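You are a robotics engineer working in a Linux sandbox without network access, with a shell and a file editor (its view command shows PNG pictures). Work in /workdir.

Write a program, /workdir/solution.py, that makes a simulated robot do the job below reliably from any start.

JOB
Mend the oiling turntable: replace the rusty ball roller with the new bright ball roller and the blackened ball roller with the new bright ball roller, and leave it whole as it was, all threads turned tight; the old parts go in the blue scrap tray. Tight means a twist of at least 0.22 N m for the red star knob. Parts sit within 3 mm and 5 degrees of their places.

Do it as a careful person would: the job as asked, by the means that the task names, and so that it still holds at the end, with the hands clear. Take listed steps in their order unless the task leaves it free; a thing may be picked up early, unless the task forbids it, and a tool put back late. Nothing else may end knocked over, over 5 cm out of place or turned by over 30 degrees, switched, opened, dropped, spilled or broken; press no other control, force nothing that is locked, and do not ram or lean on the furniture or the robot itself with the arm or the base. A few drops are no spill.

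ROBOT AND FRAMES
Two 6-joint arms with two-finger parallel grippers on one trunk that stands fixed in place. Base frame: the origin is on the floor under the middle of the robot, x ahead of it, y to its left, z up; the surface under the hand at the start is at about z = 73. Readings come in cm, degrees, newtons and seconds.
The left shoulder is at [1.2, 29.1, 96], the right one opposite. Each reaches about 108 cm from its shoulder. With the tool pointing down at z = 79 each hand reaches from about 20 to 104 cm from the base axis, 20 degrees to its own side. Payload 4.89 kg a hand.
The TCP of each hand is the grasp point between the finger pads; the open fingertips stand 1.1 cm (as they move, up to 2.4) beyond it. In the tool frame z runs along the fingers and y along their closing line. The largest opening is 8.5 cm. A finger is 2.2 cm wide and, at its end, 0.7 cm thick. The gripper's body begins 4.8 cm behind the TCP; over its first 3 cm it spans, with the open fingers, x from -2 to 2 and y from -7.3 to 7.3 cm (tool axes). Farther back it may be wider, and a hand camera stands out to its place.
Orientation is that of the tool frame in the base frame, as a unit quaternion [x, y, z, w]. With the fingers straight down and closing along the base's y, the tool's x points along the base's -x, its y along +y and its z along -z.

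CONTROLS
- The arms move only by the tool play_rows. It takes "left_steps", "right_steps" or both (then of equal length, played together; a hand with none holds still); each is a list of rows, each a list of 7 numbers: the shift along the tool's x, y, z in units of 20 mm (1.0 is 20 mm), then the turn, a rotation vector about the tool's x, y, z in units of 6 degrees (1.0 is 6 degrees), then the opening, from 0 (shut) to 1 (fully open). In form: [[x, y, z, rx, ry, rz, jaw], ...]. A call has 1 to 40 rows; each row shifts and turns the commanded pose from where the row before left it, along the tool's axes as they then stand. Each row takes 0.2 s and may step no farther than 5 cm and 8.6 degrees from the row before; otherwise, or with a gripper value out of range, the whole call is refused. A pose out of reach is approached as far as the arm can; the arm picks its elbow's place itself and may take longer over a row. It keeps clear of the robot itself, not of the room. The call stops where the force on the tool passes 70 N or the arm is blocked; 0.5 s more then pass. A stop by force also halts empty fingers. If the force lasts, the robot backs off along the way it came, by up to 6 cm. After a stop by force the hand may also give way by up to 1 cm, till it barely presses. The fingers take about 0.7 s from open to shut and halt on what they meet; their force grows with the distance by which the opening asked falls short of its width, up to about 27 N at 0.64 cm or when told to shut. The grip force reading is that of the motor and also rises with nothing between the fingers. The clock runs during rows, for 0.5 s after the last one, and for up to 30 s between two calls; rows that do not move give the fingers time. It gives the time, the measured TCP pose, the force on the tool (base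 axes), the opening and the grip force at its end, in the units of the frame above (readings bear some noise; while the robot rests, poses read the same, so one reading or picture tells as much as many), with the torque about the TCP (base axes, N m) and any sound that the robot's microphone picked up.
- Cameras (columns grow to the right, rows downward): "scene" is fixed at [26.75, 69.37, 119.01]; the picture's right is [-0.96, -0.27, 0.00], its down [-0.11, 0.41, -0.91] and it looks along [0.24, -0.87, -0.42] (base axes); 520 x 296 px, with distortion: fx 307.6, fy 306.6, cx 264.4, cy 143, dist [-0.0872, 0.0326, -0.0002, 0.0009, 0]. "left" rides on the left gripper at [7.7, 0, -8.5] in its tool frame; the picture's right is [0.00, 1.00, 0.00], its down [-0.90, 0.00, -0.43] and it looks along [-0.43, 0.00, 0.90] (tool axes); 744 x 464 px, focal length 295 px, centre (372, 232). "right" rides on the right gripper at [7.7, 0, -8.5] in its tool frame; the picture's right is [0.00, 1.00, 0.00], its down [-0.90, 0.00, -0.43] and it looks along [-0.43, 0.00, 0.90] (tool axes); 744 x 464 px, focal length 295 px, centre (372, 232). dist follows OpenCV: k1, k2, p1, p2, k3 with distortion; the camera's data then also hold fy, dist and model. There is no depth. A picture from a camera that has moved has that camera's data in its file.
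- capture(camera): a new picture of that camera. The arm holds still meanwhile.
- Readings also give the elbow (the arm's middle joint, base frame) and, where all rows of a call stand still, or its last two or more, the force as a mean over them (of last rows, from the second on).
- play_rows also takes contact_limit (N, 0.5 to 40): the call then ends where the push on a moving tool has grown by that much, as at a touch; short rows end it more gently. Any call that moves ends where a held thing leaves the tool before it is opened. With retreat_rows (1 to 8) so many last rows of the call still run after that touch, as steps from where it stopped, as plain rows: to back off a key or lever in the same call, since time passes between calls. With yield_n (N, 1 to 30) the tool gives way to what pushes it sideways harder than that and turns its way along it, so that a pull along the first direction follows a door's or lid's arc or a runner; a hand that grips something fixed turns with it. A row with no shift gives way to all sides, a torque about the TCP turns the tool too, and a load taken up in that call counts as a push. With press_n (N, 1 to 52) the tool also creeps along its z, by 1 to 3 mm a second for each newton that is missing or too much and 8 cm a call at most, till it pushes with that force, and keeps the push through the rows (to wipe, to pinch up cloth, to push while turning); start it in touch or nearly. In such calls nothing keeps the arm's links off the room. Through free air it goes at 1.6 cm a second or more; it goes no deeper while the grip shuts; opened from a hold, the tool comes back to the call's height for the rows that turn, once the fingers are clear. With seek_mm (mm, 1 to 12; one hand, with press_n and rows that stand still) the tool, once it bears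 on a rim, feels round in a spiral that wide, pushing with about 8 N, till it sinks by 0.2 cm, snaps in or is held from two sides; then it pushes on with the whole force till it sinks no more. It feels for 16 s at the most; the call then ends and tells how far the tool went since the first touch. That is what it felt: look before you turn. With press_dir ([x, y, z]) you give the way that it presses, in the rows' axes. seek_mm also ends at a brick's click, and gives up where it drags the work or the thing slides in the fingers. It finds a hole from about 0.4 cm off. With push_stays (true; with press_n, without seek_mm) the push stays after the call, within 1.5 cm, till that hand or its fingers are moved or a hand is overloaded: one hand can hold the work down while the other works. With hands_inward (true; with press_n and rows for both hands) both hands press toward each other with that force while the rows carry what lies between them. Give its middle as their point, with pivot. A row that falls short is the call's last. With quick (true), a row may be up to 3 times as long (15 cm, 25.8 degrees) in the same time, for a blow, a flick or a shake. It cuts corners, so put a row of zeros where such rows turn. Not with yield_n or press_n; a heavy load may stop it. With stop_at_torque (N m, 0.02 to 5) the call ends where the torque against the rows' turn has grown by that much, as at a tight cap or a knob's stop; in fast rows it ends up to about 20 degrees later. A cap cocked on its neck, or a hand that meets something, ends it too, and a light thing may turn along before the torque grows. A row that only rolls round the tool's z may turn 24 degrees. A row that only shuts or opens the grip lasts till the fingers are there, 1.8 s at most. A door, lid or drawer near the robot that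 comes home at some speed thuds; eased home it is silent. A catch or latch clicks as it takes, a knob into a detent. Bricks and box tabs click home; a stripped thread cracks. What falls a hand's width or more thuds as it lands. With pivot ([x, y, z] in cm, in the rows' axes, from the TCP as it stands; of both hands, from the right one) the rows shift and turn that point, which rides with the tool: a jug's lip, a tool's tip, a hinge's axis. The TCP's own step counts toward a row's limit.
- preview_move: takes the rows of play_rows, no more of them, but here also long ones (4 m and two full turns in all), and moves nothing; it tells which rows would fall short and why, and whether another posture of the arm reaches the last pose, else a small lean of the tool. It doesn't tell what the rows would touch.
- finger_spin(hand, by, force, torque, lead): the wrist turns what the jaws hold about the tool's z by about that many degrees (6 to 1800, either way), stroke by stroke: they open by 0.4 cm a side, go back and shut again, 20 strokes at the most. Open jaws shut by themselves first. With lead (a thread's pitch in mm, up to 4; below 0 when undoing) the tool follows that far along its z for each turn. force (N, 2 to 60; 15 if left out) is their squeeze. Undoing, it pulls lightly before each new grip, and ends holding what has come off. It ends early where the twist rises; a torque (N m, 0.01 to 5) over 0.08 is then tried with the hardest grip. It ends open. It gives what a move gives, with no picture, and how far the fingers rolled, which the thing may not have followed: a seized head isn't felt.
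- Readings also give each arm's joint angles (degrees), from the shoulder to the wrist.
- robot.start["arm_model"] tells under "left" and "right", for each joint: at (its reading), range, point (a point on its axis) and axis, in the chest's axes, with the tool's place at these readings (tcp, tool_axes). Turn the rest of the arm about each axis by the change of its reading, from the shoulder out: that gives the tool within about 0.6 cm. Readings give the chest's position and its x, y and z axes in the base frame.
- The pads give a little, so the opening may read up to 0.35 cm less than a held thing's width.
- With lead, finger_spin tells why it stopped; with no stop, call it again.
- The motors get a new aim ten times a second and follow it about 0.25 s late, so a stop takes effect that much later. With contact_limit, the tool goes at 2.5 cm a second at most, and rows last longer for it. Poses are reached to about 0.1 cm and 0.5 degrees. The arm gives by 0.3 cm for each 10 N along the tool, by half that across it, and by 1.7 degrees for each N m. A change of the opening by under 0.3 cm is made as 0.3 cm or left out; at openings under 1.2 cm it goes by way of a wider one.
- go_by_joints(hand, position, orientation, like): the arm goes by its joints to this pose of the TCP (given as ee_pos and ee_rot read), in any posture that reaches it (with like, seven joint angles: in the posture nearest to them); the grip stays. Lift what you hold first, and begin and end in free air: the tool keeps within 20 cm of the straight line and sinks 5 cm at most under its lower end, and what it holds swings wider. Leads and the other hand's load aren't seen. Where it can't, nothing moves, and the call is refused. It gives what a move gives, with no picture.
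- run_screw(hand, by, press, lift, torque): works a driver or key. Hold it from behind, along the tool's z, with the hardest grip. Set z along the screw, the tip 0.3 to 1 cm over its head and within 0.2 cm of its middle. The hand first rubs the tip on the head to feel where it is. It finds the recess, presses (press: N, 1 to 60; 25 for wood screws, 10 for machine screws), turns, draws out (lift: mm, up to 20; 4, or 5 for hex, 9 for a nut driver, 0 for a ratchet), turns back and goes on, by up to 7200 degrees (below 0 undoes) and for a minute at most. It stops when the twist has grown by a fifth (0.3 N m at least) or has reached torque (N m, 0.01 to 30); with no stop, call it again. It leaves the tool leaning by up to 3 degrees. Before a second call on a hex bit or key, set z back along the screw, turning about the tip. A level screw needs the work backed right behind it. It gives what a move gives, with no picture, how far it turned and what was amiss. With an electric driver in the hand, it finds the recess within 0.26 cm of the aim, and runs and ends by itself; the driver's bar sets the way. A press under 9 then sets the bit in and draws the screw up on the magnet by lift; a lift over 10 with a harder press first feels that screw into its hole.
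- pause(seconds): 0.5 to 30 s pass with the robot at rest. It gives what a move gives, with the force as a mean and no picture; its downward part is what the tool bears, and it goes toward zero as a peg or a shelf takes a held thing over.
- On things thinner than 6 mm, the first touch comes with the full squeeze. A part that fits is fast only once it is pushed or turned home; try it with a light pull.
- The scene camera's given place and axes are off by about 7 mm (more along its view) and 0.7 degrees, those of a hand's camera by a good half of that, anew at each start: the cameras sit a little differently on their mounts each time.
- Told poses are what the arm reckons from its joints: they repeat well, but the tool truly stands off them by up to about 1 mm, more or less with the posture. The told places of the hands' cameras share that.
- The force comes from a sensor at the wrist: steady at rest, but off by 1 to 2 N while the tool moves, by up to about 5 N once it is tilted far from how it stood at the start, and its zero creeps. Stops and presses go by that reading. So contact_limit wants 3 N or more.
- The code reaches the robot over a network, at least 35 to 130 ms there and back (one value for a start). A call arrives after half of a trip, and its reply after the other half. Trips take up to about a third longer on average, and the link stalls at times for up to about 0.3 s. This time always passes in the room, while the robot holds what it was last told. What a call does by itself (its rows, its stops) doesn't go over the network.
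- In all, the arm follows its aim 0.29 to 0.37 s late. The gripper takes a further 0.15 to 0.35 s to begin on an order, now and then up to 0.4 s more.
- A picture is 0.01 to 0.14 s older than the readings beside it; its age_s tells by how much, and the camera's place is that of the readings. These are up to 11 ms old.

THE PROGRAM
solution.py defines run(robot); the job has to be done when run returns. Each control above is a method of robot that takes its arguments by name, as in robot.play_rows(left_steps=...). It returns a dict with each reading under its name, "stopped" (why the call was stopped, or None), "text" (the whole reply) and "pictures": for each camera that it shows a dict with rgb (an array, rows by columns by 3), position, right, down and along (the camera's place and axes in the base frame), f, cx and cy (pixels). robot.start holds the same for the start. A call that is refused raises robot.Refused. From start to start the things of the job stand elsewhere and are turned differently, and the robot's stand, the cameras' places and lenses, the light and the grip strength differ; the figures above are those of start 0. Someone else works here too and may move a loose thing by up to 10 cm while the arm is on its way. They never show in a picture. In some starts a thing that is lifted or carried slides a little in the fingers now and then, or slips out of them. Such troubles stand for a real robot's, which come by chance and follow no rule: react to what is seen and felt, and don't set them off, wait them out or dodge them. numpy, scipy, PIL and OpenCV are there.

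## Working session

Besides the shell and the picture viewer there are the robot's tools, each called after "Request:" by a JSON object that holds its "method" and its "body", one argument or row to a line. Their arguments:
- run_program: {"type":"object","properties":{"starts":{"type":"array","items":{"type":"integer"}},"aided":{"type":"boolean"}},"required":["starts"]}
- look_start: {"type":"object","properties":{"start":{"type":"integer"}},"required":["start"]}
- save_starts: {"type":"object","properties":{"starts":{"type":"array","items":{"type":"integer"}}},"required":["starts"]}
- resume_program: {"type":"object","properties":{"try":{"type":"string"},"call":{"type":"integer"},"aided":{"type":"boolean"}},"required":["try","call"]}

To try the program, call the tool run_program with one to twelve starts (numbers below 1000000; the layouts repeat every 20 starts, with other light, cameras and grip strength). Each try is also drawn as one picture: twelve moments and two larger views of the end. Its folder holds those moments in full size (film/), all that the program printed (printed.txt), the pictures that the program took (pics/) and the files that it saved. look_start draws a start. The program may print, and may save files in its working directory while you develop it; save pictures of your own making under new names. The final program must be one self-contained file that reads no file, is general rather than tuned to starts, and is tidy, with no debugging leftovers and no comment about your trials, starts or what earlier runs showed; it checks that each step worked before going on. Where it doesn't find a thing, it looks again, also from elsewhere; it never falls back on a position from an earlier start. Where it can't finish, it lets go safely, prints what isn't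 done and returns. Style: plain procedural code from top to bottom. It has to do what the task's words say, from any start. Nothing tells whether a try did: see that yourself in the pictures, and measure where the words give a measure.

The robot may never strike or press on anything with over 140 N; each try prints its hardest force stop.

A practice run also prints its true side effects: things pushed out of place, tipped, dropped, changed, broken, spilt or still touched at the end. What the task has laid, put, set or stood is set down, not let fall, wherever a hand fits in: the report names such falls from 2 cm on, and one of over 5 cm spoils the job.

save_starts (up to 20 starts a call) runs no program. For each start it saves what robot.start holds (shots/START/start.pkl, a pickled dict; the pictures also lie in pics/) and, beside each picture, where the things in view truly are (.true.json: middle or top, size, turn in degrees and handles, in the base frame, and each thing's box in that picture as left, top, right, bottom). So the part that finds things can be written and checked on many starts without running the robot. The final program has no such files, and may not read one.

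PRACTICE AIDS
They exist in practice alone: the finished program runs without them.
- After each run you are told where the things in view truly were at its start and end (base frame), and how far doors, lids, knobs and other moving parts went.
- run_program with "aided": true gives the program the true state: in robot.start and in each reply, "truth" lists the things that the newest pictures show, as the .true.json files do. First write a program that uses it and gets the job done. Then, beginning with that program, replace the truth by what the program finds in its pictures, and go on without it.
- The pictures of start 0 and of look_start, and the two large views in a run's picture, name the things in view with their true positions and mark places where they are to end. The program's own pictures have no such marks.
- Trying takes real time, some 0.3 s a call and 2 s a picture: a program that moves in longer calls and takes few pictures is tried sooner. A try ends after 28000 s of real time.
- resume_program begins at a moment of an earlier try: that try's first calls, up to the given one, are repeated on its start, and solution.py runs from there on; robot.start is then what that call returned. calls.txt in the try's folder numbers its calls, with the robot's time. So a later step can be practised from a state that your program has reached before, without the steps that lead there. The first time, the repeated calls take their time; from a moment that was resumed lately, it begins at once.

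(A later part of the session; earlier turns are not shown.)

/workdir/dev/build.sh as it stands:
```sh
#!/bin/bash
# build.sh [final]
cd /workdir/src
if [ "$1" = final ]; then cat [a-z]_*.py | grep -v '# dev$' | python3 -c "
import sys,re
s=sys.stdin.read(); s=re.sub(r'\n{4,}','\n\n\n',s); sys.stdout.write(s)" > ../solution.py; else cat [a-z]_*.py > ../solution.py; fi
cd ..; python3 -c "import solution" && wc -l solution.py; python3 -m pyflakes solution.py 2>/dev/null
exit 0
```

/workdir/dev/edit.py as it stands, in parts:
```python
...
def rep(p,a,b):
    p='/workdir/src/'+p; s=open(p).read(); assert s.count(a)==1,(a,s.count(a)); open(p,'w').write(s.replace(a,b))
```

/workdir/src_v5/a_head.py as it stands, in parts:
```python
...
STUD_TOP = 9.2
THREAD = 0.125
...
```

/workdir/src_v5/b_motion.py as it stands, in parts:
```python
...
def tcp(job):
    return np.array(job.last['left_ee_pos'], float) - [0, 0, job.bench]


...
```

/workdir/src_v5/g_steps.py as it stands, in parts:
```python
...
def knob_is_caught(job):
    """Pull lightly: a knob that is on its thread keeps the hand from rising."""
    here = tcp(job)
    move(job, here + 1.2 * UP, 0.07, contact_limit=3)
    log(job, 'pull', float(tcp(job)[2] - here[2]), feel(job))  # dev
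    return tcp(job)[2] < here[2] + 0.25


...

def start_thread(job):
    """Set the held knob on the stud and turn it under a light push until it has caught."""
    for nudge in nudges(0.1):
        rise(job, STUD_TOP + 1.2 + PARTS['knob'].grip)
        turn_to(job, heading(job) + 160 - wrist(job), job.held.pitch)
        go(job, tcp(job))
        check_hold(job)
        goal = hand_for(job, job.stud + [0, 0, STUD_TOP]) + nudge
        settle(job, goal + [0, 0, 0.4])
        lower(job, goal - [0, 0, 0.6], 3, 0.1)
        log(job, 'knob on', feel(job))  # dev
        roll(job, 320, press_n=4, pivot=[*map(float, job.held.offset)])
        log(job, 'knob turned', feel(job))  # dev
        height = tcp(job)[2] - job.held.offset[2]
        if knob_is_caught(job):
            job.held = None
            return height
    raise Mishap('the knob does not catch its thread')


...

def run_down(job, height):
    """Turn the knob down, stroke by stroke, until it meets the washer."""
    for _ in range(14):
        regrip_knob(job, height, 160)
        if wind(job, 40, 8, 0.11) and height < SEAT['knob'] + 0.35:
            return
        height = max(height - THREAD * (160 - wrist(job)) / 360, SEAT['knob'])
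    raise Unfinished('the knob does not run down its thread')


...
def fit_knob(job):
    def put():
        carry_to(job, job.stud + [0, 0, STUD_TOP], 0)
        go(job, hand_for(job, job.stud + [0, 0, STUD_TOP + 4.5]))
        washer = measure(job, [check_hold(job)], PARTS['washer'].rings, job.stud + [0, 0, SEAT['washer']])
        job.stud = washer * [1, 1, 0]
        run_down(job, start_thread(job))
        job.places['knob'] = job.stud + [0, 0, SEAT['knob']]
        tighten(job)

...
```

Request:
{"method": "resume_program", "body": {
  "try": "035_start231",
  "call": 363
}}

```text
start 231: the program ran to its end; ended at 736 s after 132 calls; force stops 0; side effects: none; picture: runs/050_start231/film.png
truly, at the start (base frame, cm): turntable base middle [53.7, -7.4, 77.6], turned -86.0 degrees; bright ball roller middle [43.7, -25.9, 75.0], turned -92.0 degrees; bright ball roller middle [36.7, -31.5, 74.4], turned -116.0 degrees; turntable disc middle [53.7, -7.4, 80.8], turned -86.0 degrees; brass bush middle [53.7, -7.4, 78.3], turned -86.0 degrees; wide washer middle [53.7, -7.4, 81.1], turned -86.0 degrees; red star knob middle [53.7, -7.4, 82.4], turned -86.0 degrees; turn scrap top [40.9, 16.6, 73.4], turned -92.0 degrees; wax brush middle [43.5, -39.5, 78.3], turned -90.0 degrees; yellow duster middle [62.0, -46.3, 75.8], its own corners [[59.4, -43.5, 73.9], [62.6, -54.3, 73.7], [61.2, -43.4, 78.1], [63.3, -37.4, 76.5]], 18% lying open; spare roller holder middle [43.5, -28.7, 73.9], turned -92.0 degrees; red stain bottle middle [43.5, -46.7, 77.0], turned -90.0 degrees; blue scrap tray middle [40.9, 16.6, 74.5], turned -92.0 degrees; black stain bottle middle [36.0, -43.1, 77.0], turned -90.0 degrees; cork block middle [43.5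, -53.9, 76.5], turned -90.0 degrees; pale drawer middle [38.5, -5.0, 77.4], turned -83.0 degrees
truly, at the end (base frame, cm): turntable base middle [53.0, -6.0, 77.6], turned -81.0 degrees; turntable disc middle [53.0, -6.1, 80.8], turned -81.0 degrees; wide washer middle [52.9, -6.0, 81.1], turned -32.0 degrees; red star knob middle [53.0, -6.0, 82.4], turned 40.0 degrees; rusty ball roller middle [40.9, 18.7, 74.8], turned -6.0 degrees; blackened ball roller middle [41.0, 14.4, 74.8], turned 5.0 degrees; turn scrap top [41.0, 16.6, 73.4], turned -92.0 degrees; pale drawer middle [38.5, -5.0, 77.4], turned -83.0 degrees; blue scrap tray middle [41.0, 16.6, 74.5], turned -92.0 degrees; turntable leaflet middle [85.2, -9.5, 86.3], turned -97.0 degrees; spare roller holder middle [43.5, -28.7, 73.9], turned -92.0 degrees
The turntable is mended; the knob took a twist of at least 0.30 N m.
```

```bash
cd /workdir && grep -E 'MISHAP|STOP|SHORT|GAVE|FOUND|pose|=====|BASE' runs/050_start231/log.txt | head -30; ls runs/035_start231 | head; grep -h "turntable base middle" -r runs/035_start231/*.txt | head -3 | cut -c1-300
```

```text
 500.8 #349 ===== put back the washer real 5
 517.4 #366    pose 0.0 [53.65 -7.37  1.  ] [0. 0. 1.]
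 526.7 #375 FOUND washer [53.66 -7.42  7.91]  T -
 551.5 #398 FOUND washer [53.66 -7.4   7.91]  T -
 551.5 #398 ===== screw the knob tight real 96
 555.2 #402 FOUND knob [ 54.37 -24.82  -0.08]  T -
 734.2 #480 FOUND knob [52.9  -5.97  8.36]  T -
calls.txt
film
film.png
pics
printed.txt
solution.py
```

```bash
cd /workdir && bash dev/build.sh final && python3 dev/lint.py; awk 'length>120' solution.py; grep -n "dev\b\|log(\|pickle\|truth" solution.py
```

```text
1496 solution.py
unused top: []
attrs stored not loaded set()
282:    red, green, blue = np.moveaxis(np.log(np.maximum(image, 0) + 12.0), -1, 0)
908:    level = np.log(np.maximum(sample(view.image, project(job, view, plane(xs, ys, height))), 0) + 20)
```

```bash
cd /workdir && cat runs/050_start231/log.txt | cut -c1-220; sed -n 358,368p runs/050_start231/calls.txt | cut -c1-200
```

```text
 500.8 #349 ===== put back the washer real 5
 507.4 #356    spot washer [55.57 -5.45  0.6 ] score 0.11
 517.4 #366    pose 0.0 [53.65 -7.37  1.  ] [0. 0. 1.]
 521.9 #371    spot washer [53.81 -7.45  7.5 ] score 0.58
 526.7 #375    spot washer [53.65 -7.45  7.8 ] score 0.64
 526.7 #375 FOUND washer [53.66 -7.42  7.91]  T -
 526.7 #376 attitude washer [53.66 -7.42 10.11] 0.0 0.0 room 1.99
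 529.8 #379    measure (1.68, 0.4) [53.7  -7.35  7.91] moved [0.04 0.06 0.  ] score 0.58
 535.5 #383 closed washer p [53.64 -7.32 10.11] F [-0.5, 0.3, 0.6] Tz 0.01 gap 3.25 gf 41.1 J7 34.4 
 535.5 #384 HOLD washer fixed [-0.03  0.06 -0.  ] offset [-0.09  0.04  2.19] T - 
 537.8 #386 carried washer p [53.68 -7.34 12.43] F [-0.4, 0.6, -0.7] Tz -0.01 gap 3.25 gf 40.8 J7 34.3 
 537.8 #387 attitude washer [53.66 -7.41  7.9 ] 0.0 0.0 room 1.97
 540.0 #390 HOLD washer fixed [ 0.   -0.04 -0.  ] offset [-0.08 -0.    2.19] T - 
 540.0 #390    measure (1.3, 5.2) [53.72 -7.34  2.7 ] moved [0.05 0.07 0.  ] score 0.66
 546.1 #392 fit washer nudge [0. 0. 0.] high 0.04 p [53.69 -7.42 10.13] F [-0.4, 0.8, 3.5] Tz 0.01 gap 3.25 gf 41.4 J7 34.8 
 547.4 #393 let go washer [53.76 -7.44  7.93] p [53.6  -7.36  9.8 ] F [-0.5, 0.5, 0.2] Tz 0.01 gap 4.84 gf 0.0 J7 34.8 
 551.5 #398    spot washer [53.6  -7.36  7.93] score 0.63
 551.5 #398 FOUND washer [53.66 -7.4   7.91]  T -
 551.5 #398 ===== screw the knob tight real 96
 555.2 #402    spot knob [ 54.3 -24.8   0. ] score 0.96
 555.2 #402 FOUND knob [ 54.37 -24.82  -0.08]  T -
 555.2 #403 attitude knob [ 54.37 -24.82   2.57] 0.0 0.0 room 2.0
 561.7 #406    measure (0.43, 2.1) [ 54.37 -24.81  -0.08] moved [0.   0.01 0.  ] score 0.97
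 566.5 #409 closed knob p [ 54.37 -24.78   2.56] F [-0.5, 0.7, 0.2] Tz 0.01 gap 3.84 gf 40.2 J7 44.9 
 566.5 #410 HOLD knob fixed [-0.04  0.03 -0.  ] offset [-0.04  0.01  2.64] T - 
 572.0 #412 carried knob p [53.69 -7.41 15.  ] F [-0.3, 0.6, -0.7] Tz 0.0 gap 3.84 gf 41.2 J7 34.9 
 572.0 #413 attitude knob [53.72 -7.34  9.2 ] 0.0 0.0 room 2.0
 574.1 #416 HOLD knob fixed [ 0. -0. -0.] offset [-0.04  0.    2.64] T - 
 574.1 #416    measure (1.68, 0.4) [53.65 -7.39  7.9 ] moved [-0.07 -0.04  0.  ] score 0.59
 577.0 #419 HOLD knob fixed [-0.    0.01 -0.  ] offset [-0.04  0.01  2.64] T - 
 582.5 #421 knob on p [53.69 -7.37 11.17] F [-0.2, 1.6, -0.5] Tz 0.0 gap 3.76 gf 41.5 J7 160.4 stopped in row 10 (left hand): the force on the tool changed by as muc
 586.5 #422 knob turned p [53.67 -7.38 11.05] F [-1.4, 2.1, 4.1] Tz 0.04 gap 3.76 gf 40.9 J7 -159.9 
 588.3 #423 pull 0.0 p [53.67 -7.38 11.05] F [-0.9, 1.0, -0.8] Tz -0.04 gap 3.76 gf 40.9 J7 -159.8 stopped in row 6 (left hand): the force on the tool changed by as much
 593.0 #426    measure (0.43, 2.1) [53.38 -6.92  8.41] moved [-0.27  0.47  0.  ] score 0.86
 596.3 #428 closed knob p [53.38 -6.93 11.09] F [-0.8, 0.0, -0.3] Tz 0.01 gap 3.84 gf 40.6 J7 159.8 
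 609.4 #429 wind 0.11 p [53.15 -6.81 10.95] F [-8.5, 7.5, 8.1] Tz 0.05 gap 3.8 gf 40.7 J7 -160.0 
 614.9 #432    measure (0.43, 2.1) [53.31 -6.46  8.3 ] moved [-0.07  0.46  0.  ] score 0.85
 618.0 #434 closed knob p [53.3  -6.51 11.02] F [-1.2, 1.0, 2.1] Tz 0.01 gap 3.88 gf 40.5 J7 159.4 
 629.9 #435 wind 0.11 p [53.   -6.36 10.89] F [-11.7, 6.0, 9.3] Tz 0.06 gap 3.8 gf 38.5 J7 -160.5 
 635.0 #438    measure (0.43, 2.1) [53.1  -6.13  8.3 ] moved [-0.21  0.33  0.  ] score 0.91
 638.2 #440 closed knob p [53.1  -6.06 10.95] F [0.9, 3.7, -0.2] Tz -0.01 gap 3.88 gf 40.8 J7 159.7 
 652.0 #441 wind 0.11 p [52.74 -6.03 10.81] F [-10.1, 5.3, 8.7] Tz 0.04 gap 3.8 gf 38.7 J7 -159.9 
 657.3 #444    measure (0.43, 2.1) [52.94 -5.89  8.3 ] moved [-0.16  0.24  0.  ] score 0.91
 660.4 #446 closed knob p [52.92 -5.84 10.94] F [1.1, 3.1, -0.6] Tz -0.01 gap 3.88 gf 41.1 J7 159.8 
 672.2 #447 wind 0.11 p [52.78 -5.93 10.8 ] F [-5.1, 3.1, 7.1] Tz 0.04 gap 3.8 gf 38.0 J7 -160.0 
 677.6 #450    measure (0.43, 2.1) [52.85 -5.83  8.3 ] moved [-0.08  0.05  0.  ] score 0.9
 680.1 #452 closed knob p [52.84 -5.81 10.97] F [0.0, 1.4, 0.5] Tz 0.01 gap 3.88 gf 40.6 J7 159.7 
 689.2 #453 wind 0.11 p [52.84 -5.96 10.86] F [0.5, -0.7, 8.1] Tz 0.03 gap 3.84 gf 41.0 J7 -160.1 
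 694.4 #456    measure (0.43, 2.1) [52.92 -5.92  8.3 ] moved [ 0.06 -0.09  0.  ] score 0.89
 697.5 #458 closed knob p [52.93 -5.9  10.95] F [-0.3, 0.2, -0.4] Tz -0.01 gap 3.88 gf 41.1 J7 160.0 
 704.3 #459 wind 0.11 p [53.   -6.06 10.91] F [-0.4, 0.8, 0.8] Tz -0.12 gap 3.84 gf 38.0 J7 -59.5 stopped in row 29 (left hand): the torque grew by the amount asked; th
 707.3 #462    measure (0.43, 2.1) [52.93 -6.02  8.3 ] moved [ 0.01 -0.1  -0.  ] score 0.93
 710.4 #464 closed knob p [52.91 -6.03 10.97] F [-0.6, 1.2, 2.0] Tz -0.01 gap 3.92 gf 40.4 J7 60.3 
 717.5 #466 wind 0.3 p [52.94 -5.99 10.9 ] F [-0.4, 0.5, -0.2] Tz -0.13 gap 3.8 gf 35.6 J7 40.7 stopped in row 14 (left hand): the torque grew by the amount asked; th
 719.9 #469    measure (0.43, 2.1) [52.93 -5.98  8.3 ] moved [ 0.01  0.04 -0.  ] score 0.94
 723.0 #471 closed knob p [52.94 -6.01 10.93] F [-1.5, 1.1, -0.3] Tz -0.04 gap 3.92 gf 40.6 J7 84.6 
 727.0 #473 wind 0.3 p [52.91 -6.03 10.84] F [-1.2, 1.3, 0.9] Tz -0.27 gap 3.84 gf 36.4 J7 75.5 stopped in row 8 (left hand): the torque grew by the amount asked; the
 734.2 #480    spot knob [52.92 -6.    8.3 ] score 0.95
 734.2 #480 FOUND knob [52.9  -5.97  8.36]  T -
 735.8 #481 END real 619
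358 492.9 s play_rows
359 493.8 s play_rows
360 495.3 s play_rows
361 495.4 s capture
362 498.1 s play_rows
363 500.8 s play_rows
364 502.1 s play_rows
365 503.0 s play_rows
366 504.1 s play_rows
367 505.8 s play_rows
368 505.9 s capture
```

View /workdir/runs/050_start231/film.png

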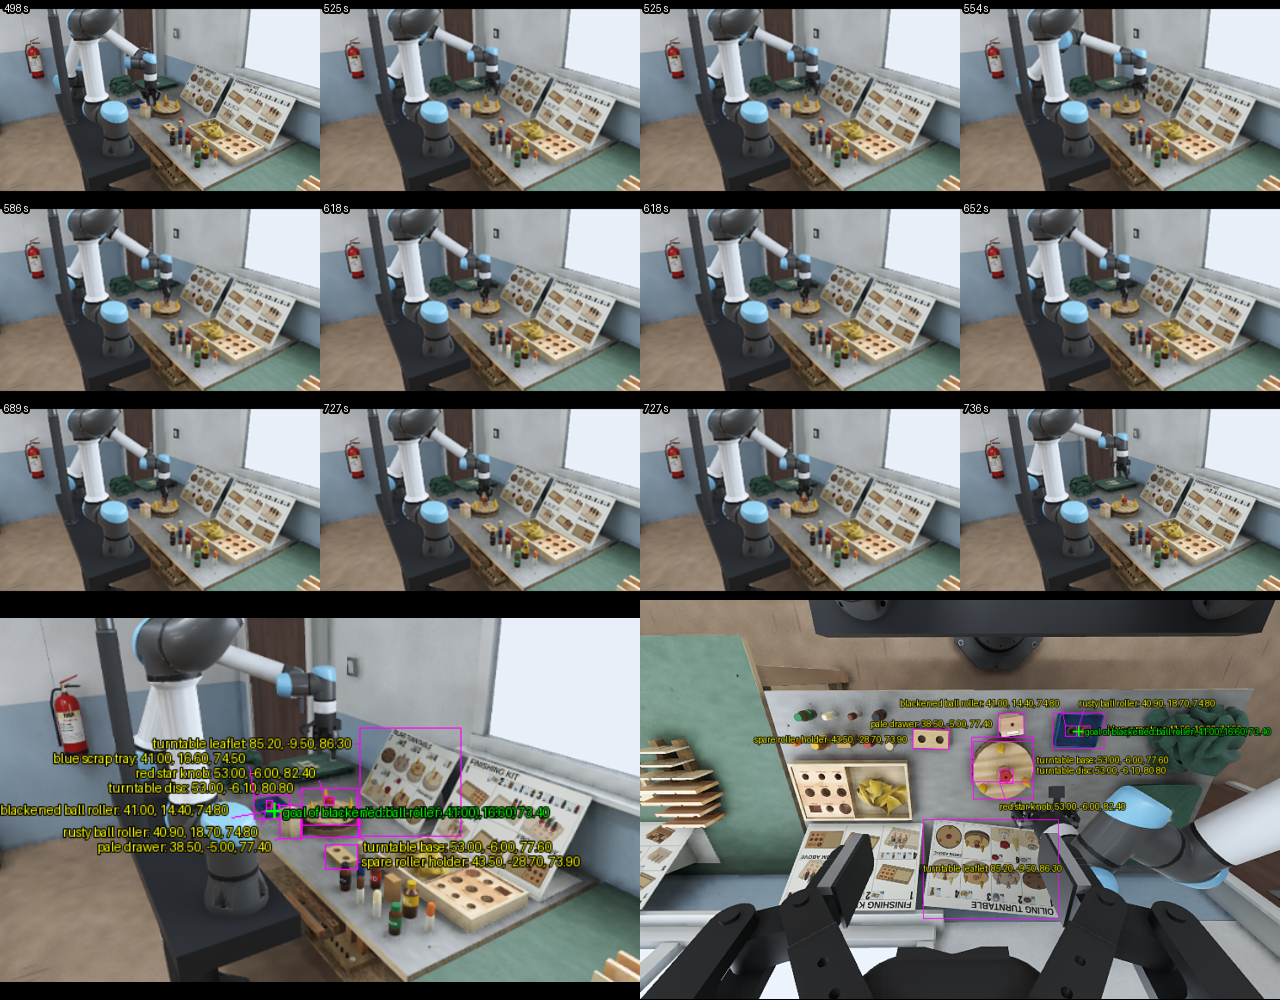

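```bash
cd /workdir && for d in runs/034_* runs/036_* runs/04[0-9]_*; do echo "== $d $(grep -h 'knob on' $d/log.txt 2>/dev/null | head -1 | cut -c1-80)"; grep -h 'wind 0.11' $d/log.txt 2>/dev/null | sed -E 's/.*p (\[[^]]*\]) F (\[[^]]*\]).*/\2/' | tr '\n' ' '; echo; done
```

```text
== runs/034_start116  541.9 #387 knob on -0.17 p [ 50.19 -17.18  11.73] F [-0.5, 0.9, -0.2] Tz -0.01 
[-1.8, 2.8, 8.2] [0.0, 2.5, 7.7] [0.4, 3.6, 8.4] [-1.0, 1.5, 8.7] [1.5, 4.2, 7.9] [-0.1, 0.7, 0.4] 
== runs/034_start156  547.5 #393 knob on -0.08 p [ 50.07 -17.22  11.79] F [1.5, -2.1, 0.5] Tz -0.03 g
[2.4, 2.6, 8.5] [-1.2, 1.8, 8.2] [-1.2, 1.6, 8.7] [-1.5, 0.9, 8.7] [-1.5, 1.6, 6.3] [1.0, 1.1, 1.3] 
== runs/034_start216  560.7 #394 knob on -0.06 p [ 50.03 -17.06  11.78] F [0.5, -0.2, 1.3] Tz -0.01 g
[1.6, 2.6, 8.4] [1.9, 2.0, 6.1] [-0.4, 5.2, 8.1] [1.0, 2.0, 8.0] [0.7, 1.5, 5.9] [0.2, -0.2, 1.1] 
== runs/034_start220  531.1 #388 knob on -0.18 p [53.77 -9.37 11.64] F [-1.7, 0.7, -0.2] Tz 0.03 gap 
[-4.4, 0.3, 8.7] [-0.6, 0.3, 6.1] [-1.4, 1.0, 8.2] [-0.9, 0.6, 6.6] [-0.2, -1.9, 7.5] [-0.5, 0.2, 0.4] 
== runs/034_start221  569.6 #404 knob on -0.17 p [ 49.08 -18.32  11.71] F [0.2, 1.0, 0.2] Tz 0.01 gap
[-0.7, 2.0, 6.6] [-0.5, 2.1, 8.2] [-1.0, 2.7, 7.8] [-0.7, 2.6, 8.4] [-1.0, 2.7, 8.1] [0.7, 1.1, 0.6] 
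== runs/034_start222  588.5 #396 knob on -0.24 p [ 52.26 -13.85  11.65] F [0.4, -0.1, 0.7] Tz 0.0 gap
[-2.1, 0.9, 8.1] [-2.0, -1.6, 7.8] [1.0, 0.2, 9.6] [0.8, 0.7, 8.4] [-4.7, 0.7, 8.9] [0.5, -0.4, 0.9] 
== runs/034_start223  537.0 #388 knob on -0.06 p [55.81 -9.11 11.84] F [0.5, -0.4, 0.2] Tz -0.02 gap 
[-3.8, 4.7, 6.8] [-0.6, 3.4, 8.1] [-0.1, 3.4, 8.1] [0.1, 3.9, 8.3] [3.1, 1.2, 5.3] [0.4, 0.2, -0.2] 
== runs/034_start224  580.6 #407 knob on -0.13 p [ 54.58 -24.52  11.77] F [2.6, 2.0, 0.0] Tz 0.02 gap
[-0.6, 1.2, 7.9] [1.6, 4.5, 8.6] [0.5, 3.2, 7.2] [1.1, 3.8, 9.6] [-1.2, 2.7, 9.0] [0.0, 0.7, -0.2] 
== runs/034_start225  587.4 #438 knob on -0.18 p [ 50.88 -11.99  11.64] F [2.6, 1.6, 1.1] Tz 0.03 gap
[-3.7, -0.1, 8.8] [-0.4, 1.7, 6.8] [-0.5, 1.0, 6.2] [-0.4, 1.7, 8.6] [-0.4, 1.5, 8.0] [0.4, -0.4, -0.1] 
== runs/034_start226  554.8 #392 knob on -0.15 p [ 46.83 -24.38  11.64] F [-0.4, -0.3, 0.2] Tz 0.02 g
[1.7, 1.3, 7.5] [1.4, 1.2, 7.8] [-1.4, 1.5, 7.7] [1.0, 1.4, 7.8] [1.3, 1.0, 7.3] [0.4, -0.1, 0.7] 
== runs/034_start227  749.8 #518 knob on -0.19 p [ 49.18 -10.74  11.7 ] F [1.8, -0.9, 2.1] Tz 0.01 ga
[0.1, 0.0, 7.9] [0.8, 0.1, 6.6] [-0.1, 1.1, 8.6] [-1.3, -2.6, 8.4] [0.0, 0.1, 8.4] [1.6, -1.9, 2.6] 
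== runs/034_start228  524.0 #397 knob on -0.12 p [49.01  1.35 11.7 ] F [-2.0, 3.3, 1.1] Tz 0.0 gap 4.
[-1.9, 1.5, 7.9] [-0.7, 1.8, 7.0] [-1.6, 2.1, 8.5] [-0.2, 5.5, 7.8] [-1.9, 1.5, 7.4] [0.0, 0.4, 1.2] 
== runs/036_start231  545.7 #402 knob on p [53.76 -7.43 11.79] F [-0.2, -0.1, -0.3] Tz -0.03 gap 3.8 
[-1.7, 2.2, 9.2] [-1.6, 2.6, 8.7] [-2.3, 1.6, 8.9] [-1.3, 2.5, 6.9] [-2.1, 2.9, 8.6] [-0.2, 0.8, 0.1] 
== runs/036_start234  631.8 #483 knob on p [43.29 -4.99 11.85] F [-2.2, -0.8, -0.1] Tz 0.0 gap 3.8 gf
[-2.8, 0.8, 8.0] [-3.4, 0.1, 7.7] [-1.0, 3.6, 7.6] [-1.2, 3.7, 7.9] [-2.4, 1.0, 8.2] [-0.5, 0.0, 0.6] 
== runs/036_start236  579.9 #392 knob on p [ 50.06 -17.18  11.67] F [0.5, 0.4, -0.2] Tz -0.01 gap 3.9
[-4.8, 1.9, 7.5] [-1.5, -0.5, 7.8] [-0.6, 2.2, 8.0] [-1.3, 3.7, 7.6] [-2.7, -0.7, 8.4] [0.3, 0.8, -0.7] 
== runs/040_start231 

== runs/041_start231 

== runs/042_start236 

== runs/043_start234 

== runs/044_start231 

== runs/045_start236 

== runs/046_start236 

== runs/047_start231 

== runs/048_start231 

== runs/049_start231  763.6 #515 knob on p [53.69 -7.3  11.64] F [-1.2, 0.7, -0.2] Tz 0.01 gap 3.8 gf
[0.7, 0.5, 7.9] [-3.1, 1.6, 8.6] [-1.7, 3.1, 8.8] [-3.0, 3.5, 8.5] [-1.9, 2.0, 6.8] [-0.8, 1.1, 0.9] 
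```

```bash
cd /workdir && for d in runs/033_* runs/034_* runs/036_* runs/049_* runs/050_*; do [ -f $d/log.txt ] || continue; echo "$(basename $d) $(grep -A3 'knob turned' $d/log.txt | grep -m1 'measure (0.43' | sed -E 's/.*measure \(0.43, 2.1\)//') | winds $(grep -c 'wind 0.11' $d/log.txt) last $(grep 'wind 0.11' $d/log.txt | tail -1 | sed -E 's/.*J7 ([-0-9.]*).*/\1/')"; done
```

```text
033_start210  [55.31 -9.75  8.96] moved [ 0.04  0.03 -0.  ] score 0.94 share 1.0 | winds 6 last -79.7
033_start211  [53.8  -7.52  8.9 ] moved [-0.01  0.    0.  ] score 0.94 share 1.0 | winds 6 last -80.6
033_start212  [ 48.7  -13.17   8.97] moved [-0.06  0.02  0.  ] score 0.9 share 0.88 | winds 6 last -81.3
033_start213  [47.68 -7.31  8.91] moved [ 0.08 -0.03 -0.  ] score 0.91 share 1.0 | winds 6 last -84.7
033_start214  [43.35 -5.16  8.91] moved [ 0.09 -0.02  0.  ] score 0.94 share 1.0 | winds 6 last -82.4
033_start215  [52.   -7.41  8.98] moved [ 0.04 -0.   -0.  ] score 0.94 share 1.0 | winds 6 last -80.4
033_start216  | winds 0 last 
033_start217  [52.36 -8.59  8.82] moved [-0.01  0.07  0.  ] score 0.94 share 0.95 | winds 6 last -78.7
033_start218  [46.46 -9.    8.99] moved [ 0.06  0.03 -0.  ] score 0.93 share 1.0 | winds 6 last -77.0
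033_start219  [ 54.12 -14.32   9.  ] moved [-0.04 -0.04 -0.  ] score 0.91 share 0.98 | winds 6 last -84.3
034_start116  [ 50.11 -17.17   8.93] moved [-0.06 -0.05  0.  ] score 0.92 share 1.0 | winds 6 last -81.8
034_start156  [ 50.03 -17.22   9.02] moved [ 0.05 -0.05  0.  ] score 0.92 share 1.0 | winds 6 last -87.3
034_start216  [ 50.12 -17.13   9.05] moved [ 0.08 -0.07 -0.  ] score 0.92 share 1.0 | winds 6 last -81.1
034_start220  [53.83 -9.39  8.91] moved [-0.    0.03  0.  ] score 0.92 share 0.9 | winds 6 last -78.6
034_start221  [ 49.12 -18.43   8.9 ] moved [-0.08 -0.07  0.  ] score 0.92 share 1.0 | winds 6 last -84.1
034_start222  [ 52.23 -13.85   8.84] moved [-0.01  0.09 -0.  ] score 0.91 share 1.0 | winds 6 last -87.6
034_start223  [55.8  -9.15  9.02] moved [ 0.03 -0.1  -0.  ] score 0.95 share 0.92 | winds 6 last -78.8
034_start224  [ 54.53 -24.47   8.94] moved [ 0.09  0.02 -0.  ] score 0.93 share 0.98 | winds 6 last -82.6
034_start225  [ 50.87 -11.95   8.9 ] moved [0.08 0.07 0.  ] score 0.93 share 1.0 | winds 6 last -79.1
034_start226  [ 46.77 -24.37   8.94] moved [-0.03 -0.04 -0.  ] score 0.94 share 1.0 | winds 6 last -81.6
034_start227  [ 49.18 -10.69   8.9 ] moved [-0.02  0.09 -0.  ] score 0.93 share 1.0 | winds 6 last -87.8
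034_start228  [49.07  1.28  8.96] moved [-0.04 -0.03 -0.  ] score 0.92 share 0.9 | winds 6 last -87.9
036_start231  [53.7  -7.41  8.94] moved [ 0.05 -0.   -0.  ] score 0.94 | winds 6 last -80.7
036_start234  [43.43 -5.22  9.08] moved [ 0.1  -0.14 -0.  ] score 0.93 | winds 6 last -81.7
036_start236  [ 50.08 -17.13   8.91] moved [ 0.    0.01 -0.  ] score 0.9 | winds 6 last -84.0
049_start231  [53.66 -7.33  8.9 ] moved [0.03 0.01 0.  ] score 0.94 | winds 6 last -78.9
050_start231  [53.38 -6.92  8.41] moved [-0.27  0.47  0.  ] score 0.86 | winds 6 last -59.5
```

```bash
cd /workdir && python3 - <<'E'
exec(open('dev/edit.py').read())
rep('g_steps.py',"""        height = tcp(job)[2] - job.held.offset[2]
        if knob_is_caught(job):
            job.held = None
            return height
""","""        if knob_is_caught(job):
            job.held = None
            return
""")
rep('g_steps.py','''def run_down(job, height):
    """Turn the knob down, stroke by stroke, until it meets the washer."""
''','''def run_down(job):
    """Turn the knob that has just caught its thread down, stroke by stroke, until it meets the washer."""
    height = STUD_TOP - 2 * THREAD
''')
rep('g_steps.py',"""        run_down(job, start_thread(job))
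""","""        start_thread(job)
        run_down(job)
""")
E
cat src/c_vision.py src/d_map.py
```

```text
# ---------------------------------------------------------------- pictures, colours and round edges

def look(job):
    reply = job.robot.capture(camera='left')
    job.truth = reply.get('truth'); job.calls += 1  # dev
    picture = reply['pictures']['left']
    position, frame = np.array(picture['position']), np.column_stack([picture[k] for k in ('right', 'down', 'along')])
    job.camera_places.append(axes(job).T @ (position - job.last['left_ee_pos']))
    return SimpleNamespace(
        image=cv2.GaussianBlur(picture['rgb'].astype(np.float32), (0, 0), 0.6),
        position=position, f=picture['f'], middle=np.array([picture['cx'], picture['cy']]),
        frame=frame, axes=frame @ CAMERA_AXES.T, on_hand=np.median(job.camera_places, 0), gap=gap(job))


def in_hand(job, view, offsets):
    """Where points that ride with the tool were when this picture was taken."""
    return view.position - [0, 0, job.bench] + (offsets - view.on_hand) @ view.axes.T


def project(job, view, points):
    """Pixels of points, allowing for the camera's true shift and turn from its told pose."""
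    told = (points + [0, 0, job.bench] - view.position) @ view.frame
    seen = (told - job.mount[:3]) @ Rotation.from_rotvec(job.mount[3:]).as_matrix()
    return view.middle + view.f * seen[..., :2] / np.maximum(seen[..., 2:], 0.1)


def sample(image, pixels, border=cv2.BORDER_REPLICATE):
    return cv2.remap(image.astype(np.float32, copy=False), pixels.astype(np.float32), None, cv2.INTER_CUBIC,
                     borderMode=border)


def plane(xs, ys, height):
    return np.stack(np.meshgrid(xs, ys, [height], indexing='ij'), -1)[:, :, 0]


def circle(angles, centre, radius):
    return centre + radius * np.stack([np.cos(angles), np.sin(angles), 0 * angles], -1)


def unhidden(job, view):
    """The pixels that the hand itself does not cover."""
    half, tip = view.gap / 2, fingertip(view.gap)
    finger = [(half - 0.2, tip + 0.2), (half + 1.0, tip + 0.2), (half - 0.2, tip - 4), (half + 2.0, tip - 4)]
    link = [(half + 0.2, tip - 3.8), (half + 2.2, tip - 3.6), (7.0, -6.8), (1.5, -8)]
    blocks = [[(x, side * y, z) for x in (-wide, wide) for y, z in outline]
              for side in (-1, 1) for wide, outline in ((1.3, finger), (1.7, link))]
    blocks.append([(x, y, z) for x in (-2, 2.2) for y in (-4, 4) for z in (-5.6, -8)])
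    hand = np.zeros(view.image.shape[:2], np.uint8)
    for block in blocks:
        corners = project(job, view, in_hand(job, view, np.array(block)))
        cv2.fillConvexPoly(hand, cv2.convexHull(np.clip(corners, -3000, 3000).astype(np.int32)), 1)
    return ~ndimage.binary_dilation(hand, iterations=4)


def in_sight(job, view, points):
    return sample(unhidden(job, view), project(job, view, points), cv2.BORDER_CONSTANT) > 0.5


def tints(image):
    """Brightness and two colour differences, all as logarithms."""
    red, green, blue = np.moveaxis(np.log(np.maximum(image, 0) + 12.0), -1, 0)
    return np.stack([(red + green + blue) / 3, red - blue, green - (red + blue) / 2], -1)


def colour_mask(job, image, colour):
    """Where an image is nearer to this colour than to any other."""
    seen = (tints(image) - job.grey).astype(np.float32)
    apart = {name: ((seen - np.float32(tint)) ** 2) @ np.float32([0.25, 1, 4]) for name, tint in COLOURS.items()}
    return apart[colour] <= np.minimum.reduce(list(apart.values()))


def shows(job, view, points, colour):
    return colour_mask(job, sample(view.image, project(job, view, points)), colour)


def ring_map(job, view, xs, ys, radius, height):
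    """For each place on a level, how well the picture's edges follow a circle round it (up to 1)."""
    cell = xs[1] - xs[0]
    pad = int(radius / cell) + 3
    wider = [v[0] + cell * np.arange(-pad, len(v) + pad) for v in (xs, ys)]
    level = sample(view.image, project(job, view, plane(*wider, height)))
    gx, gy = cv2.Sobel(level, -1, 0, 1) / 8, cv2.Sobel(level, -1, 1, 0) / 8
    xx, yy, xy = (gx * gx).sum(2), (gy * gy).sum(2), (gx * gy).sum(2)
    strength = xx + yy + (60 * cell) ** 2
    dx, dy = np.mgrid[-pad:pad + 1, -pad:pad + 1] * cell
    weight = np.exp(-0.5 * ((np.hypot(dx, dy) - radius) / (0.6 * cell)) ** 2)
    weight, angle = weight / weight.sum(), 2 * np.arctan2(dy, dx)
    score = (cv2.filter2D((xx - yy) / strength, -1, weight * np.cos(angle))
             + cv2.filter2D(2 * xy / strength, -1, weight * np.sin(angle)))
    return score[pad:-pad, pad:-pad]


def rings_map(job, view, xs, ys, rings, foot):
    return np.mean([ring_map(job, view, xs, ys, radius, foot + height) for radius, height in rings], 0)


def best_rings(job, views, rings, near, span, cell, feet=None):
    """The place near a point that best shows these rings, and its score."""
    xs, ys = (v + np.arange(-span, span, cell) for v in near[:2])
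    feet = [near[2]] if feet is None else feet
    score = np.array([np.mean([rings_map(job, view, xs, ys, rings, foot) for view in views], 0) for foot in feet])
    k, i, j = np.unravel_index(score.argmax(), score.shape)
    return np.array([xs[i], ys[j], feet[k]]), score[k, i, j]


def ring_edges(job, view, ring, reach):
    """The strongest edges within reach pixels of a circle: their angles, pixels and normals."""
    angles = np.linspace(0, 2 * np.pi, 120 if ring[1] > 3 else 40, endpoint=False)
    pixels = project(job, view, circle(angles, *ring))
    along = project(job, view, circle(angles + 1e-3, *ring)) - pixels
    normals = along[:, ::-1] * [1, -1] / np.linalg.norm(along, axis=1)[:, None]
    offsets = np.arange(-reach, reach + 0.01, 0.25)
    outer, inner = (sample(view.image, pixels[:, None] + (offsets[:, None] + half) * normals[:, None])
                    for half in (0.5, -0.5))
    slope = np.linalg.norm(outer - inner, axis=2)
    peak, row = slope.argmax(1), np.arange(len(angles))
    good = (peak > 0) & (peak < len(offsets) - 1) & (slope.max(1) > 5)
    good &= ((pixels > 4) & (pixels < np.array(view.image.shape[1::-1]) - 5)).all(1)
    peak = np.clip(peak, 1, len(offsets) - 2)
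    before, at, after = (slope[row, peak + k] for k in (-1, 0, 1))
    offset = offsets[peak] + 0.25 * np.clip((before - after) / (2 * (before - 2 * at + after) - 1e-6), -1, 1)
    return angles[good], (pixels + offset[:, None] * normals)[good], normals[good]


def soften(errors, scale):
    """Errors as a least-squares fit should count them: those far beyond the scale hardly pull."""
    return np.sign(errors) * np.sqrt(np.log1p((errors / scale) ** 2))


def fit_edges(views, model, guess, spreads, reaches):
    """Adjust the numbers of a model, which gives a camera and circles, until the circles lie on edges.

    Returns the numbers and the share of the circles' outline that agrees with them.
    """
    numbers = guess
    for reach in reaches:
        camera, rings = model(numbers)
        edges = [[ring_edges(camera, view, ring, min(reach, 2.5 + ring[1])) for ring in rings] for view in views]

        def errors(trial):
            camera, rings = model(trial)
            return np.concatenate([
                soften(((project(camera, view, circle(angles, *ring)) - pixels) * normals).sum(1), 0.4)
                for view, found in zip(views, edges) for ring, (angles, pixels, normals) in zip(rings, found)])

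        numbers = least_squares(lambda trial: np.r_[errors(trial), (trial - guess) / spreads], numbers).x
    outline = len(views) * sum(120 if ring[1] > 3 else 40 for ring in rings)
    return numbers, np.sum(abs(errors(numbers)) < 1.2) / outline


def fit_rings(job, views, rings, foot, height_spread=1e-3):
    """Refine a round part's place. Its height stays as it is unless it is given some spread."""
    def model(place):
        return job, [(place + height * UP, radius) for radius, height in rings]

    return fit_edges(views, model, foot, np.array([1, 1, height_spread]), (3, 2, 1.25))[0]


def measure(job, views, rings, near, span=0.8):
    """The exact place of rings that are expected near a point and at its height."""
    foot, score = best_rings(job, views, rings, near, span, 0.06 if span < 1.5 else 0.12)
    foot = fit_rings(job, views, rings, foot)
    log(job, '   measure', rings[0], foot, 'moved', foot - near, 'score', float(score))  # dev
    if score < 0.2:
        raise Mishap('a part is not where it was last seen')
    return foot


# ---------------------------------------------------------------- what stands on the bench

def bare_bench(job, view):
    """The pixels that show the bare grey bench (the widest smooth patch of that colour), and its tint."""
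    smooth = cv2.GaussianBlur(view.image, (0, 0), 0.9)
    tint = tints(smooth)
    light = np.ascontiguousarray(tint[..., 0])
    slope = np.hypot(cv2.Sobel(light, -1, 1, 0), cv2.Sobel(light, -1, 0, 1)) / 8
    seen = unhidden(job, view)
    usual = np.zeros(3)
    for spread in (0.25, 0.1, 0.06):
        off = np.linalg.norm((tint - usual) * [0, 1, 2], axis=2)
        grey = seen & (slope < 0.028) & (off < spread) & (light > 4.3)
        if grey.sum() < 3000:
            return np.zeros_like(seen), np.full(3, np.nan)
        usual = np.median(tint[grey], 0)
    slack = np.clip((255 - smooth.max(2)) / 30, 0.3, 1)  # contrast fades where the picture is nearly white
    weakest = np.argmin([usual[1] / 2, usual[2], -usual[1] / 2])
    bench = np.exp([usual[1] / 2, usual[2], -usual[1] / 2])
    expected = tints(np.minimum((smooth[..., [weakest]] + 12) * bench / bench[weakest] - 12, 255))
    alike = seen & (np.linalg.norm((tint - expected) * [0, 1, 2], axis=2) < 0.13 * slack) & (light > usual[0] - 0.8)
    labels, _ = ndimage.label(ndimage.binary_opening(alike & (slope < 0.028 * slack), iterations=2))
    bare = labels == 1 + np.bincount(labels.ravel(), minlength=2)[1:].argmax()
    bare = ndimage.binary_dilation(bare, iterations=5, mask=alike & (slope < 0.06 * slack))
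    holes, count = ndimage.label(~bare)
    specks = (np.bincount(holes.ravel()) < 120) & (ndimage.maximum(slope / slack, holes, np.arange(count + 1)) < 0.08)
    return bare | specks[holes], usual


def distances(place):
    return np.linalg.norm(CELLS - place[:2], axis=2)


def map_value(values, points):
    return ndimage.map_coordinates(values, ((points[:, :2] - CELLS[0, 0]) / CELL).T, order=0, mode='nearest')


def cones(job, foot):
    angles = np.radians(job.cone_angle + np.array([0, 120, 240]))
    return circle(angles, foot, 7.5)


def tray_offsets(job, points):
    """How far points lie from the tray's middle, along its length and across it."""
    return abs((points[..., :2] - job.tray.middle) @ job.tray.axes)


def map_bench(job, views):
    """How high things may stand in each cell: the lowest level there through which bare bench is seen."""
    job.heights = np.full(CELLS.shape[:2], UNSEEN)
    for view in views:
        bare, _ = bare_bench(job, view)
        for level in LEVELS:
            free = sample(bare, project(job, view, plane(MAP_X, MAP_Y, level)), cv2.BORDER_CONSTANT) > 0.6
            job.heights[free & (job.heights > level)] = level
    job.heights[:np.argmax((job.heights == 0).sum(1) > 120)] = 0.5  # nothing stands before the bench's front edge
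    job.heights[distances(job.stud) < 10.6] = 0
    job.heights[(tray_offsets(job, CELLS) < [7.3, 5.8]).all(2)] = 0
    for name, foot in job.places.items():
        reach, under = (3.6, 1.8) if 0.3 < foot[2] < 1 else (PARTS[name].radius + 0.6, 0)
        near = distances(foot) < reach
        job.heights[near] = np.minimum(job.heights[near], under)
    labels, _ = ndimage.label(job.heights > 0)
    slender = (np.bincount(labels.ravel())[labels] * CELL ** 2 < 10) & (job.heights >= 4) & (distances(job.stud) > 13)
    job.heights[slender] = np.maximum(job.heights[slender], 12)  # the top of a slender thing is easily missed
    job.heights[-1] = WALL


def obstacles(job, without=None):
    """The map with the things of the job standing where they were last seen."""
    posts = [(job.stud, 10.0, 2.7), (job.stud, 0.7, STUD_TOP)]
    for name, foot in job.places.items():
        if name != without:
            posts.append((foot, PARTS[name].radius, foot[2] + PARTS[name].top))
        if name == 'disc' and not (job.held and job.held.name == name):
            posts += [(cone, radius, foot[2] + top) for cone in cones(job, foot) for radius, top in CONE_STEPS]
            posts += [] if name == without else [(foot, 2.2, foot[2] + (2.7 if foot[2] > 3 else 5.2))]
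    heights = job.heights.copy()
    offsets = tray_offsets(job, CELLS)
    heights[(offsets < [6.7, 5.2]).all(2)] = 3.0
    heights[(offsets < [6.0, 4.5]).all(2)] = 0.4
    for place, radius, top in posts:
        heights = np.maximum(heights, top * (distances(place) <= radius + CELL / 2))
    return heights


def ground(job, name):
    """How high the ground is at least. Of a low thing the map tells no more than that it is there."""
    heights = ndimage.minimum_filter(np.where(job.heights > 1, 1.8, obstacles(job, name)), 7)
    if job.places['disc'][2] > 3:
        heights[distances(job.stud) < PARTS['disc'].radius] = SEAT['disc'] + PARTS['disc'].top
    return np.where(job.heights < 7, heights, job.heights)


def bare_round(job, name, reserved=None):
    """How much bare bench there is all round each cell in which the hand could stand a part."""
    bare = obstacles(job, name) == 0
    if reserved is not None:
        bare &= distances(reserved) > PARTS['disc'].radius + 0.5
    handy = (abs(distances(ARM_FOOT) - 59.5) < 25.5) & (CELLS[..., 0] > 28) & (CELLS[..., 0] < job.stud[0] + 14)
    return handy * ndimage.distance_transform_edt(np.pad(bare, 1))[1:-1, 1:-1] * CELL


def free_spot(job, name, room, reserved=None):
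    """The spot nearest to the turntable with about this much bare bench all round it."""
    free = bare_round(job, name, reserved)
    cost = distances(job.stud) + 12 * np.maximum(room - free, 0) + 200 * np.maximum(PARTS[name].radius + 1.2 - free, 0)
    best = np.unravel_index(cost.argmin(), cost.shape)
    log(job, 'spot', name, CELLS[best], 'free', float(free[best]))  # dev
    if free[best] < PARTS[name].radius - 0.2:
        raise Unfinished(f'there is no room on the bench for the {name}')
    return np.r_[CELLS[best], 0]


def hand_outline(opening):
    """Points on the underside of the hand, in the tool's frame."""
    half, tip = opening / 2, fingertip(opening)
    side = [(1.1, half + 0.8, tip), (0, half + 0.8, tip), (1.1, half, tip), (1.2, half + 1.3, tip - 2),
            (1.3, half + 2, tip - 3.5), (1.7, half / 2 + 4.2, -3.2), (2, 6.3 + 0.12 * opening, -4.8),
            (0, 6.3 + 0.12 * opening, -4.8), (2, 2, -4.8), (3.8, 3.8, -7)]
    camera = [(x, y, -6.3) for x in (6, 9.5) for y in (-2.2, 0, 2.2)]
    return np.array([(a * x, b * y, z) for x, y, z in side for a in (-1, 1) for b in (-1, 1)] + camera)


def arm_bearing(places):
    """The direction, in radians, in which the arm stretches when its wrist is over these places."""
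    x, y = np.moveaxis(places[..., :2] - ARM_FOOT, -1, 0)
    return np.arctan2(y, x) + np.arcsin(13.4 / np.maximum(np.hypot(x, y), 13.4))


def wrist_outline(hands, along):
    """For some places of the TCP and one direction of the fingers, points under the wrist and its housings."""
    middle = hands - 24.2 * along
    left = circle(arm_bearing(middle) + np.pi / 2, 0, 1)
    back = np.cross(left, along)
    back /= np.linalg.norm(back, axis=1, keepdims=True)
    centres = [hands - far * along for far in (12, 16, 20, 24.2)]
    centres += [middle + 5 * back] + [middle + 10 * back + aside * left for aside in (0, 5, 10, 15)]
    angles = np.arange(8) * np.pi / 4
    bowl = np.vstack([circle(angles, -5.0 * UP, 2.5), circle(angles, -2.5 * UP, 4.8)])
    return np.concatenate([centre[:, None] + bowl * (1.0 if k < 3 else 1.25) for k, centre in enumerate(centres)], 1)


def all_round(pitches, liked=0.0):
    return [(yaw, pitch, 0.002 * abs(yaw - liked) + 0.1 * abs(pitch - pitches[0])) for pitch in pitches for yaw in YAWS]


def choose_attitude(job, name, points, offset, attitudes, enough=2.0):
    """Of some points and some (yaw, pitch, dislike), the pair in reach that gives the open hand most room.

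    The hand is to bring the place at offset, in the tool's frame, to the point. Returns the point, yaw and pitch.
    """
    heights, points = obstacles(job, name), np.atleast_2d(points)
    levels = np.unique(heights)
    room_over = CELL * np.array([ndimage.distance_transform_edt(heights <= level) for level in levels[:-1]])
    options = []
    for yaw, pitch, dislike in attitudes:
        frame = hand_axes(yaw, pitch)
        hands = points - frame @ offset
        outline = hands[:, None] + hand_outline(PARTS[name].width + 1.6) @ frame.T
        if abs(pitch) > 20:
            under_wrist = wrist_outline(hands, frame[:, 2])
            outline = np.concatenate([outline, under_wrist], 1)
            dislike = dislike + 9 * (under_wrist[..., 2].min(1) < 0)
        x, y, z = np.moveaxis(outline, -1, 0)
        where = [np.searchsorted(levels[1:-1], z - 0.1), (x - MAP_X[0]) / CELL, (y - MAP_Y[0]) / CELL]
        room = np.minimum(ndimage.map_coordinates(room_over, where, order=1, mode='nearest'), enough)
        dislike = dislike + sum(abs(yaw - other) < 25 for other in job.blocked_yaws)
        merit = room.min(1) + 0.4 * room.mean(1) - dislike - 0.01 * np.linalg.norm(points - tcp(job), axis=1)
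        if abs(yaw - np.degrees(arm_bearing(hands[merit.argmax()]))) < 165:
            options.append((merit.max(), room[merit.argmax()].min(), merit.argmax(), yaw, pitch))
    for _, room, best, yaw, pitch in sorted(options, reverse=True):
        if abs(pitch) > 20 and room < 0.5:
            continue
        if within_reach(job, points[best] - hand_axes(yaw, pitch) @ offset, yaw, pitch):
            log(job, 'attitude', name, points[best], float(yaw), float(pitch), 'room', float(room))  # dev
            return points[best], yaw, pitch
    raise Unfinished(f'the hand cannot reach the place of the {name}')


def carry(job, goal):
    """Take the held part over a place, no higher than it takes to pass over what is in the way."""
    part = PARTS[job.held.name]
    start, way = tcp(job)[:2], goal[:2] - tcp(job)[:2]
    along = np.clip((CELLS - start) @ way / max(way @ way, 1e-6), 0, 1)
    aside = np.linalg.norm(CELLS - start - along[..., None] * way, axis=2)
    heights = np.clip(obstacles(job, job.held.name), 4.3, 11.5)
    hang = job.held.offset[2] + (1.65 if job.held.name == 'disc' else 0)
    height = 1.0 + max(heights[aside < reach].max() + under
                       for reach, under in ((max(part.radius + 0.5, 3.8), hang), (7.5, -1.5), (10.5, -6.0)))
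    dev_drop(job, goal, height)  # dev
    rise(job, height)
    swing = np.angle(complex(*(start - ARM_FOOT)) / complex(*(goal[:2] - ARM_FOOT)), deg=True)
    excess = wrist(job) + 1.3 * swing - np.clip(wrist(job) + 1.3 * swing, -165, 165)
    turn_to(job, job.yaw - excess, job.pitch)
    go(job, np.r_[goal[:2], max(height, tcp(job)[2])], 2.0)
    log(job, 'carried', job.held.name, feel(job))  # dev
```

```bash
cd /workdir && bash dev/build.sh final && python3 dev/lint.py; awk 'length>120' solution.py; cp solution.py solution_final_v2.py
```

```text
1497 solution.py
unused top: []
attrs stored not loaded set()
```

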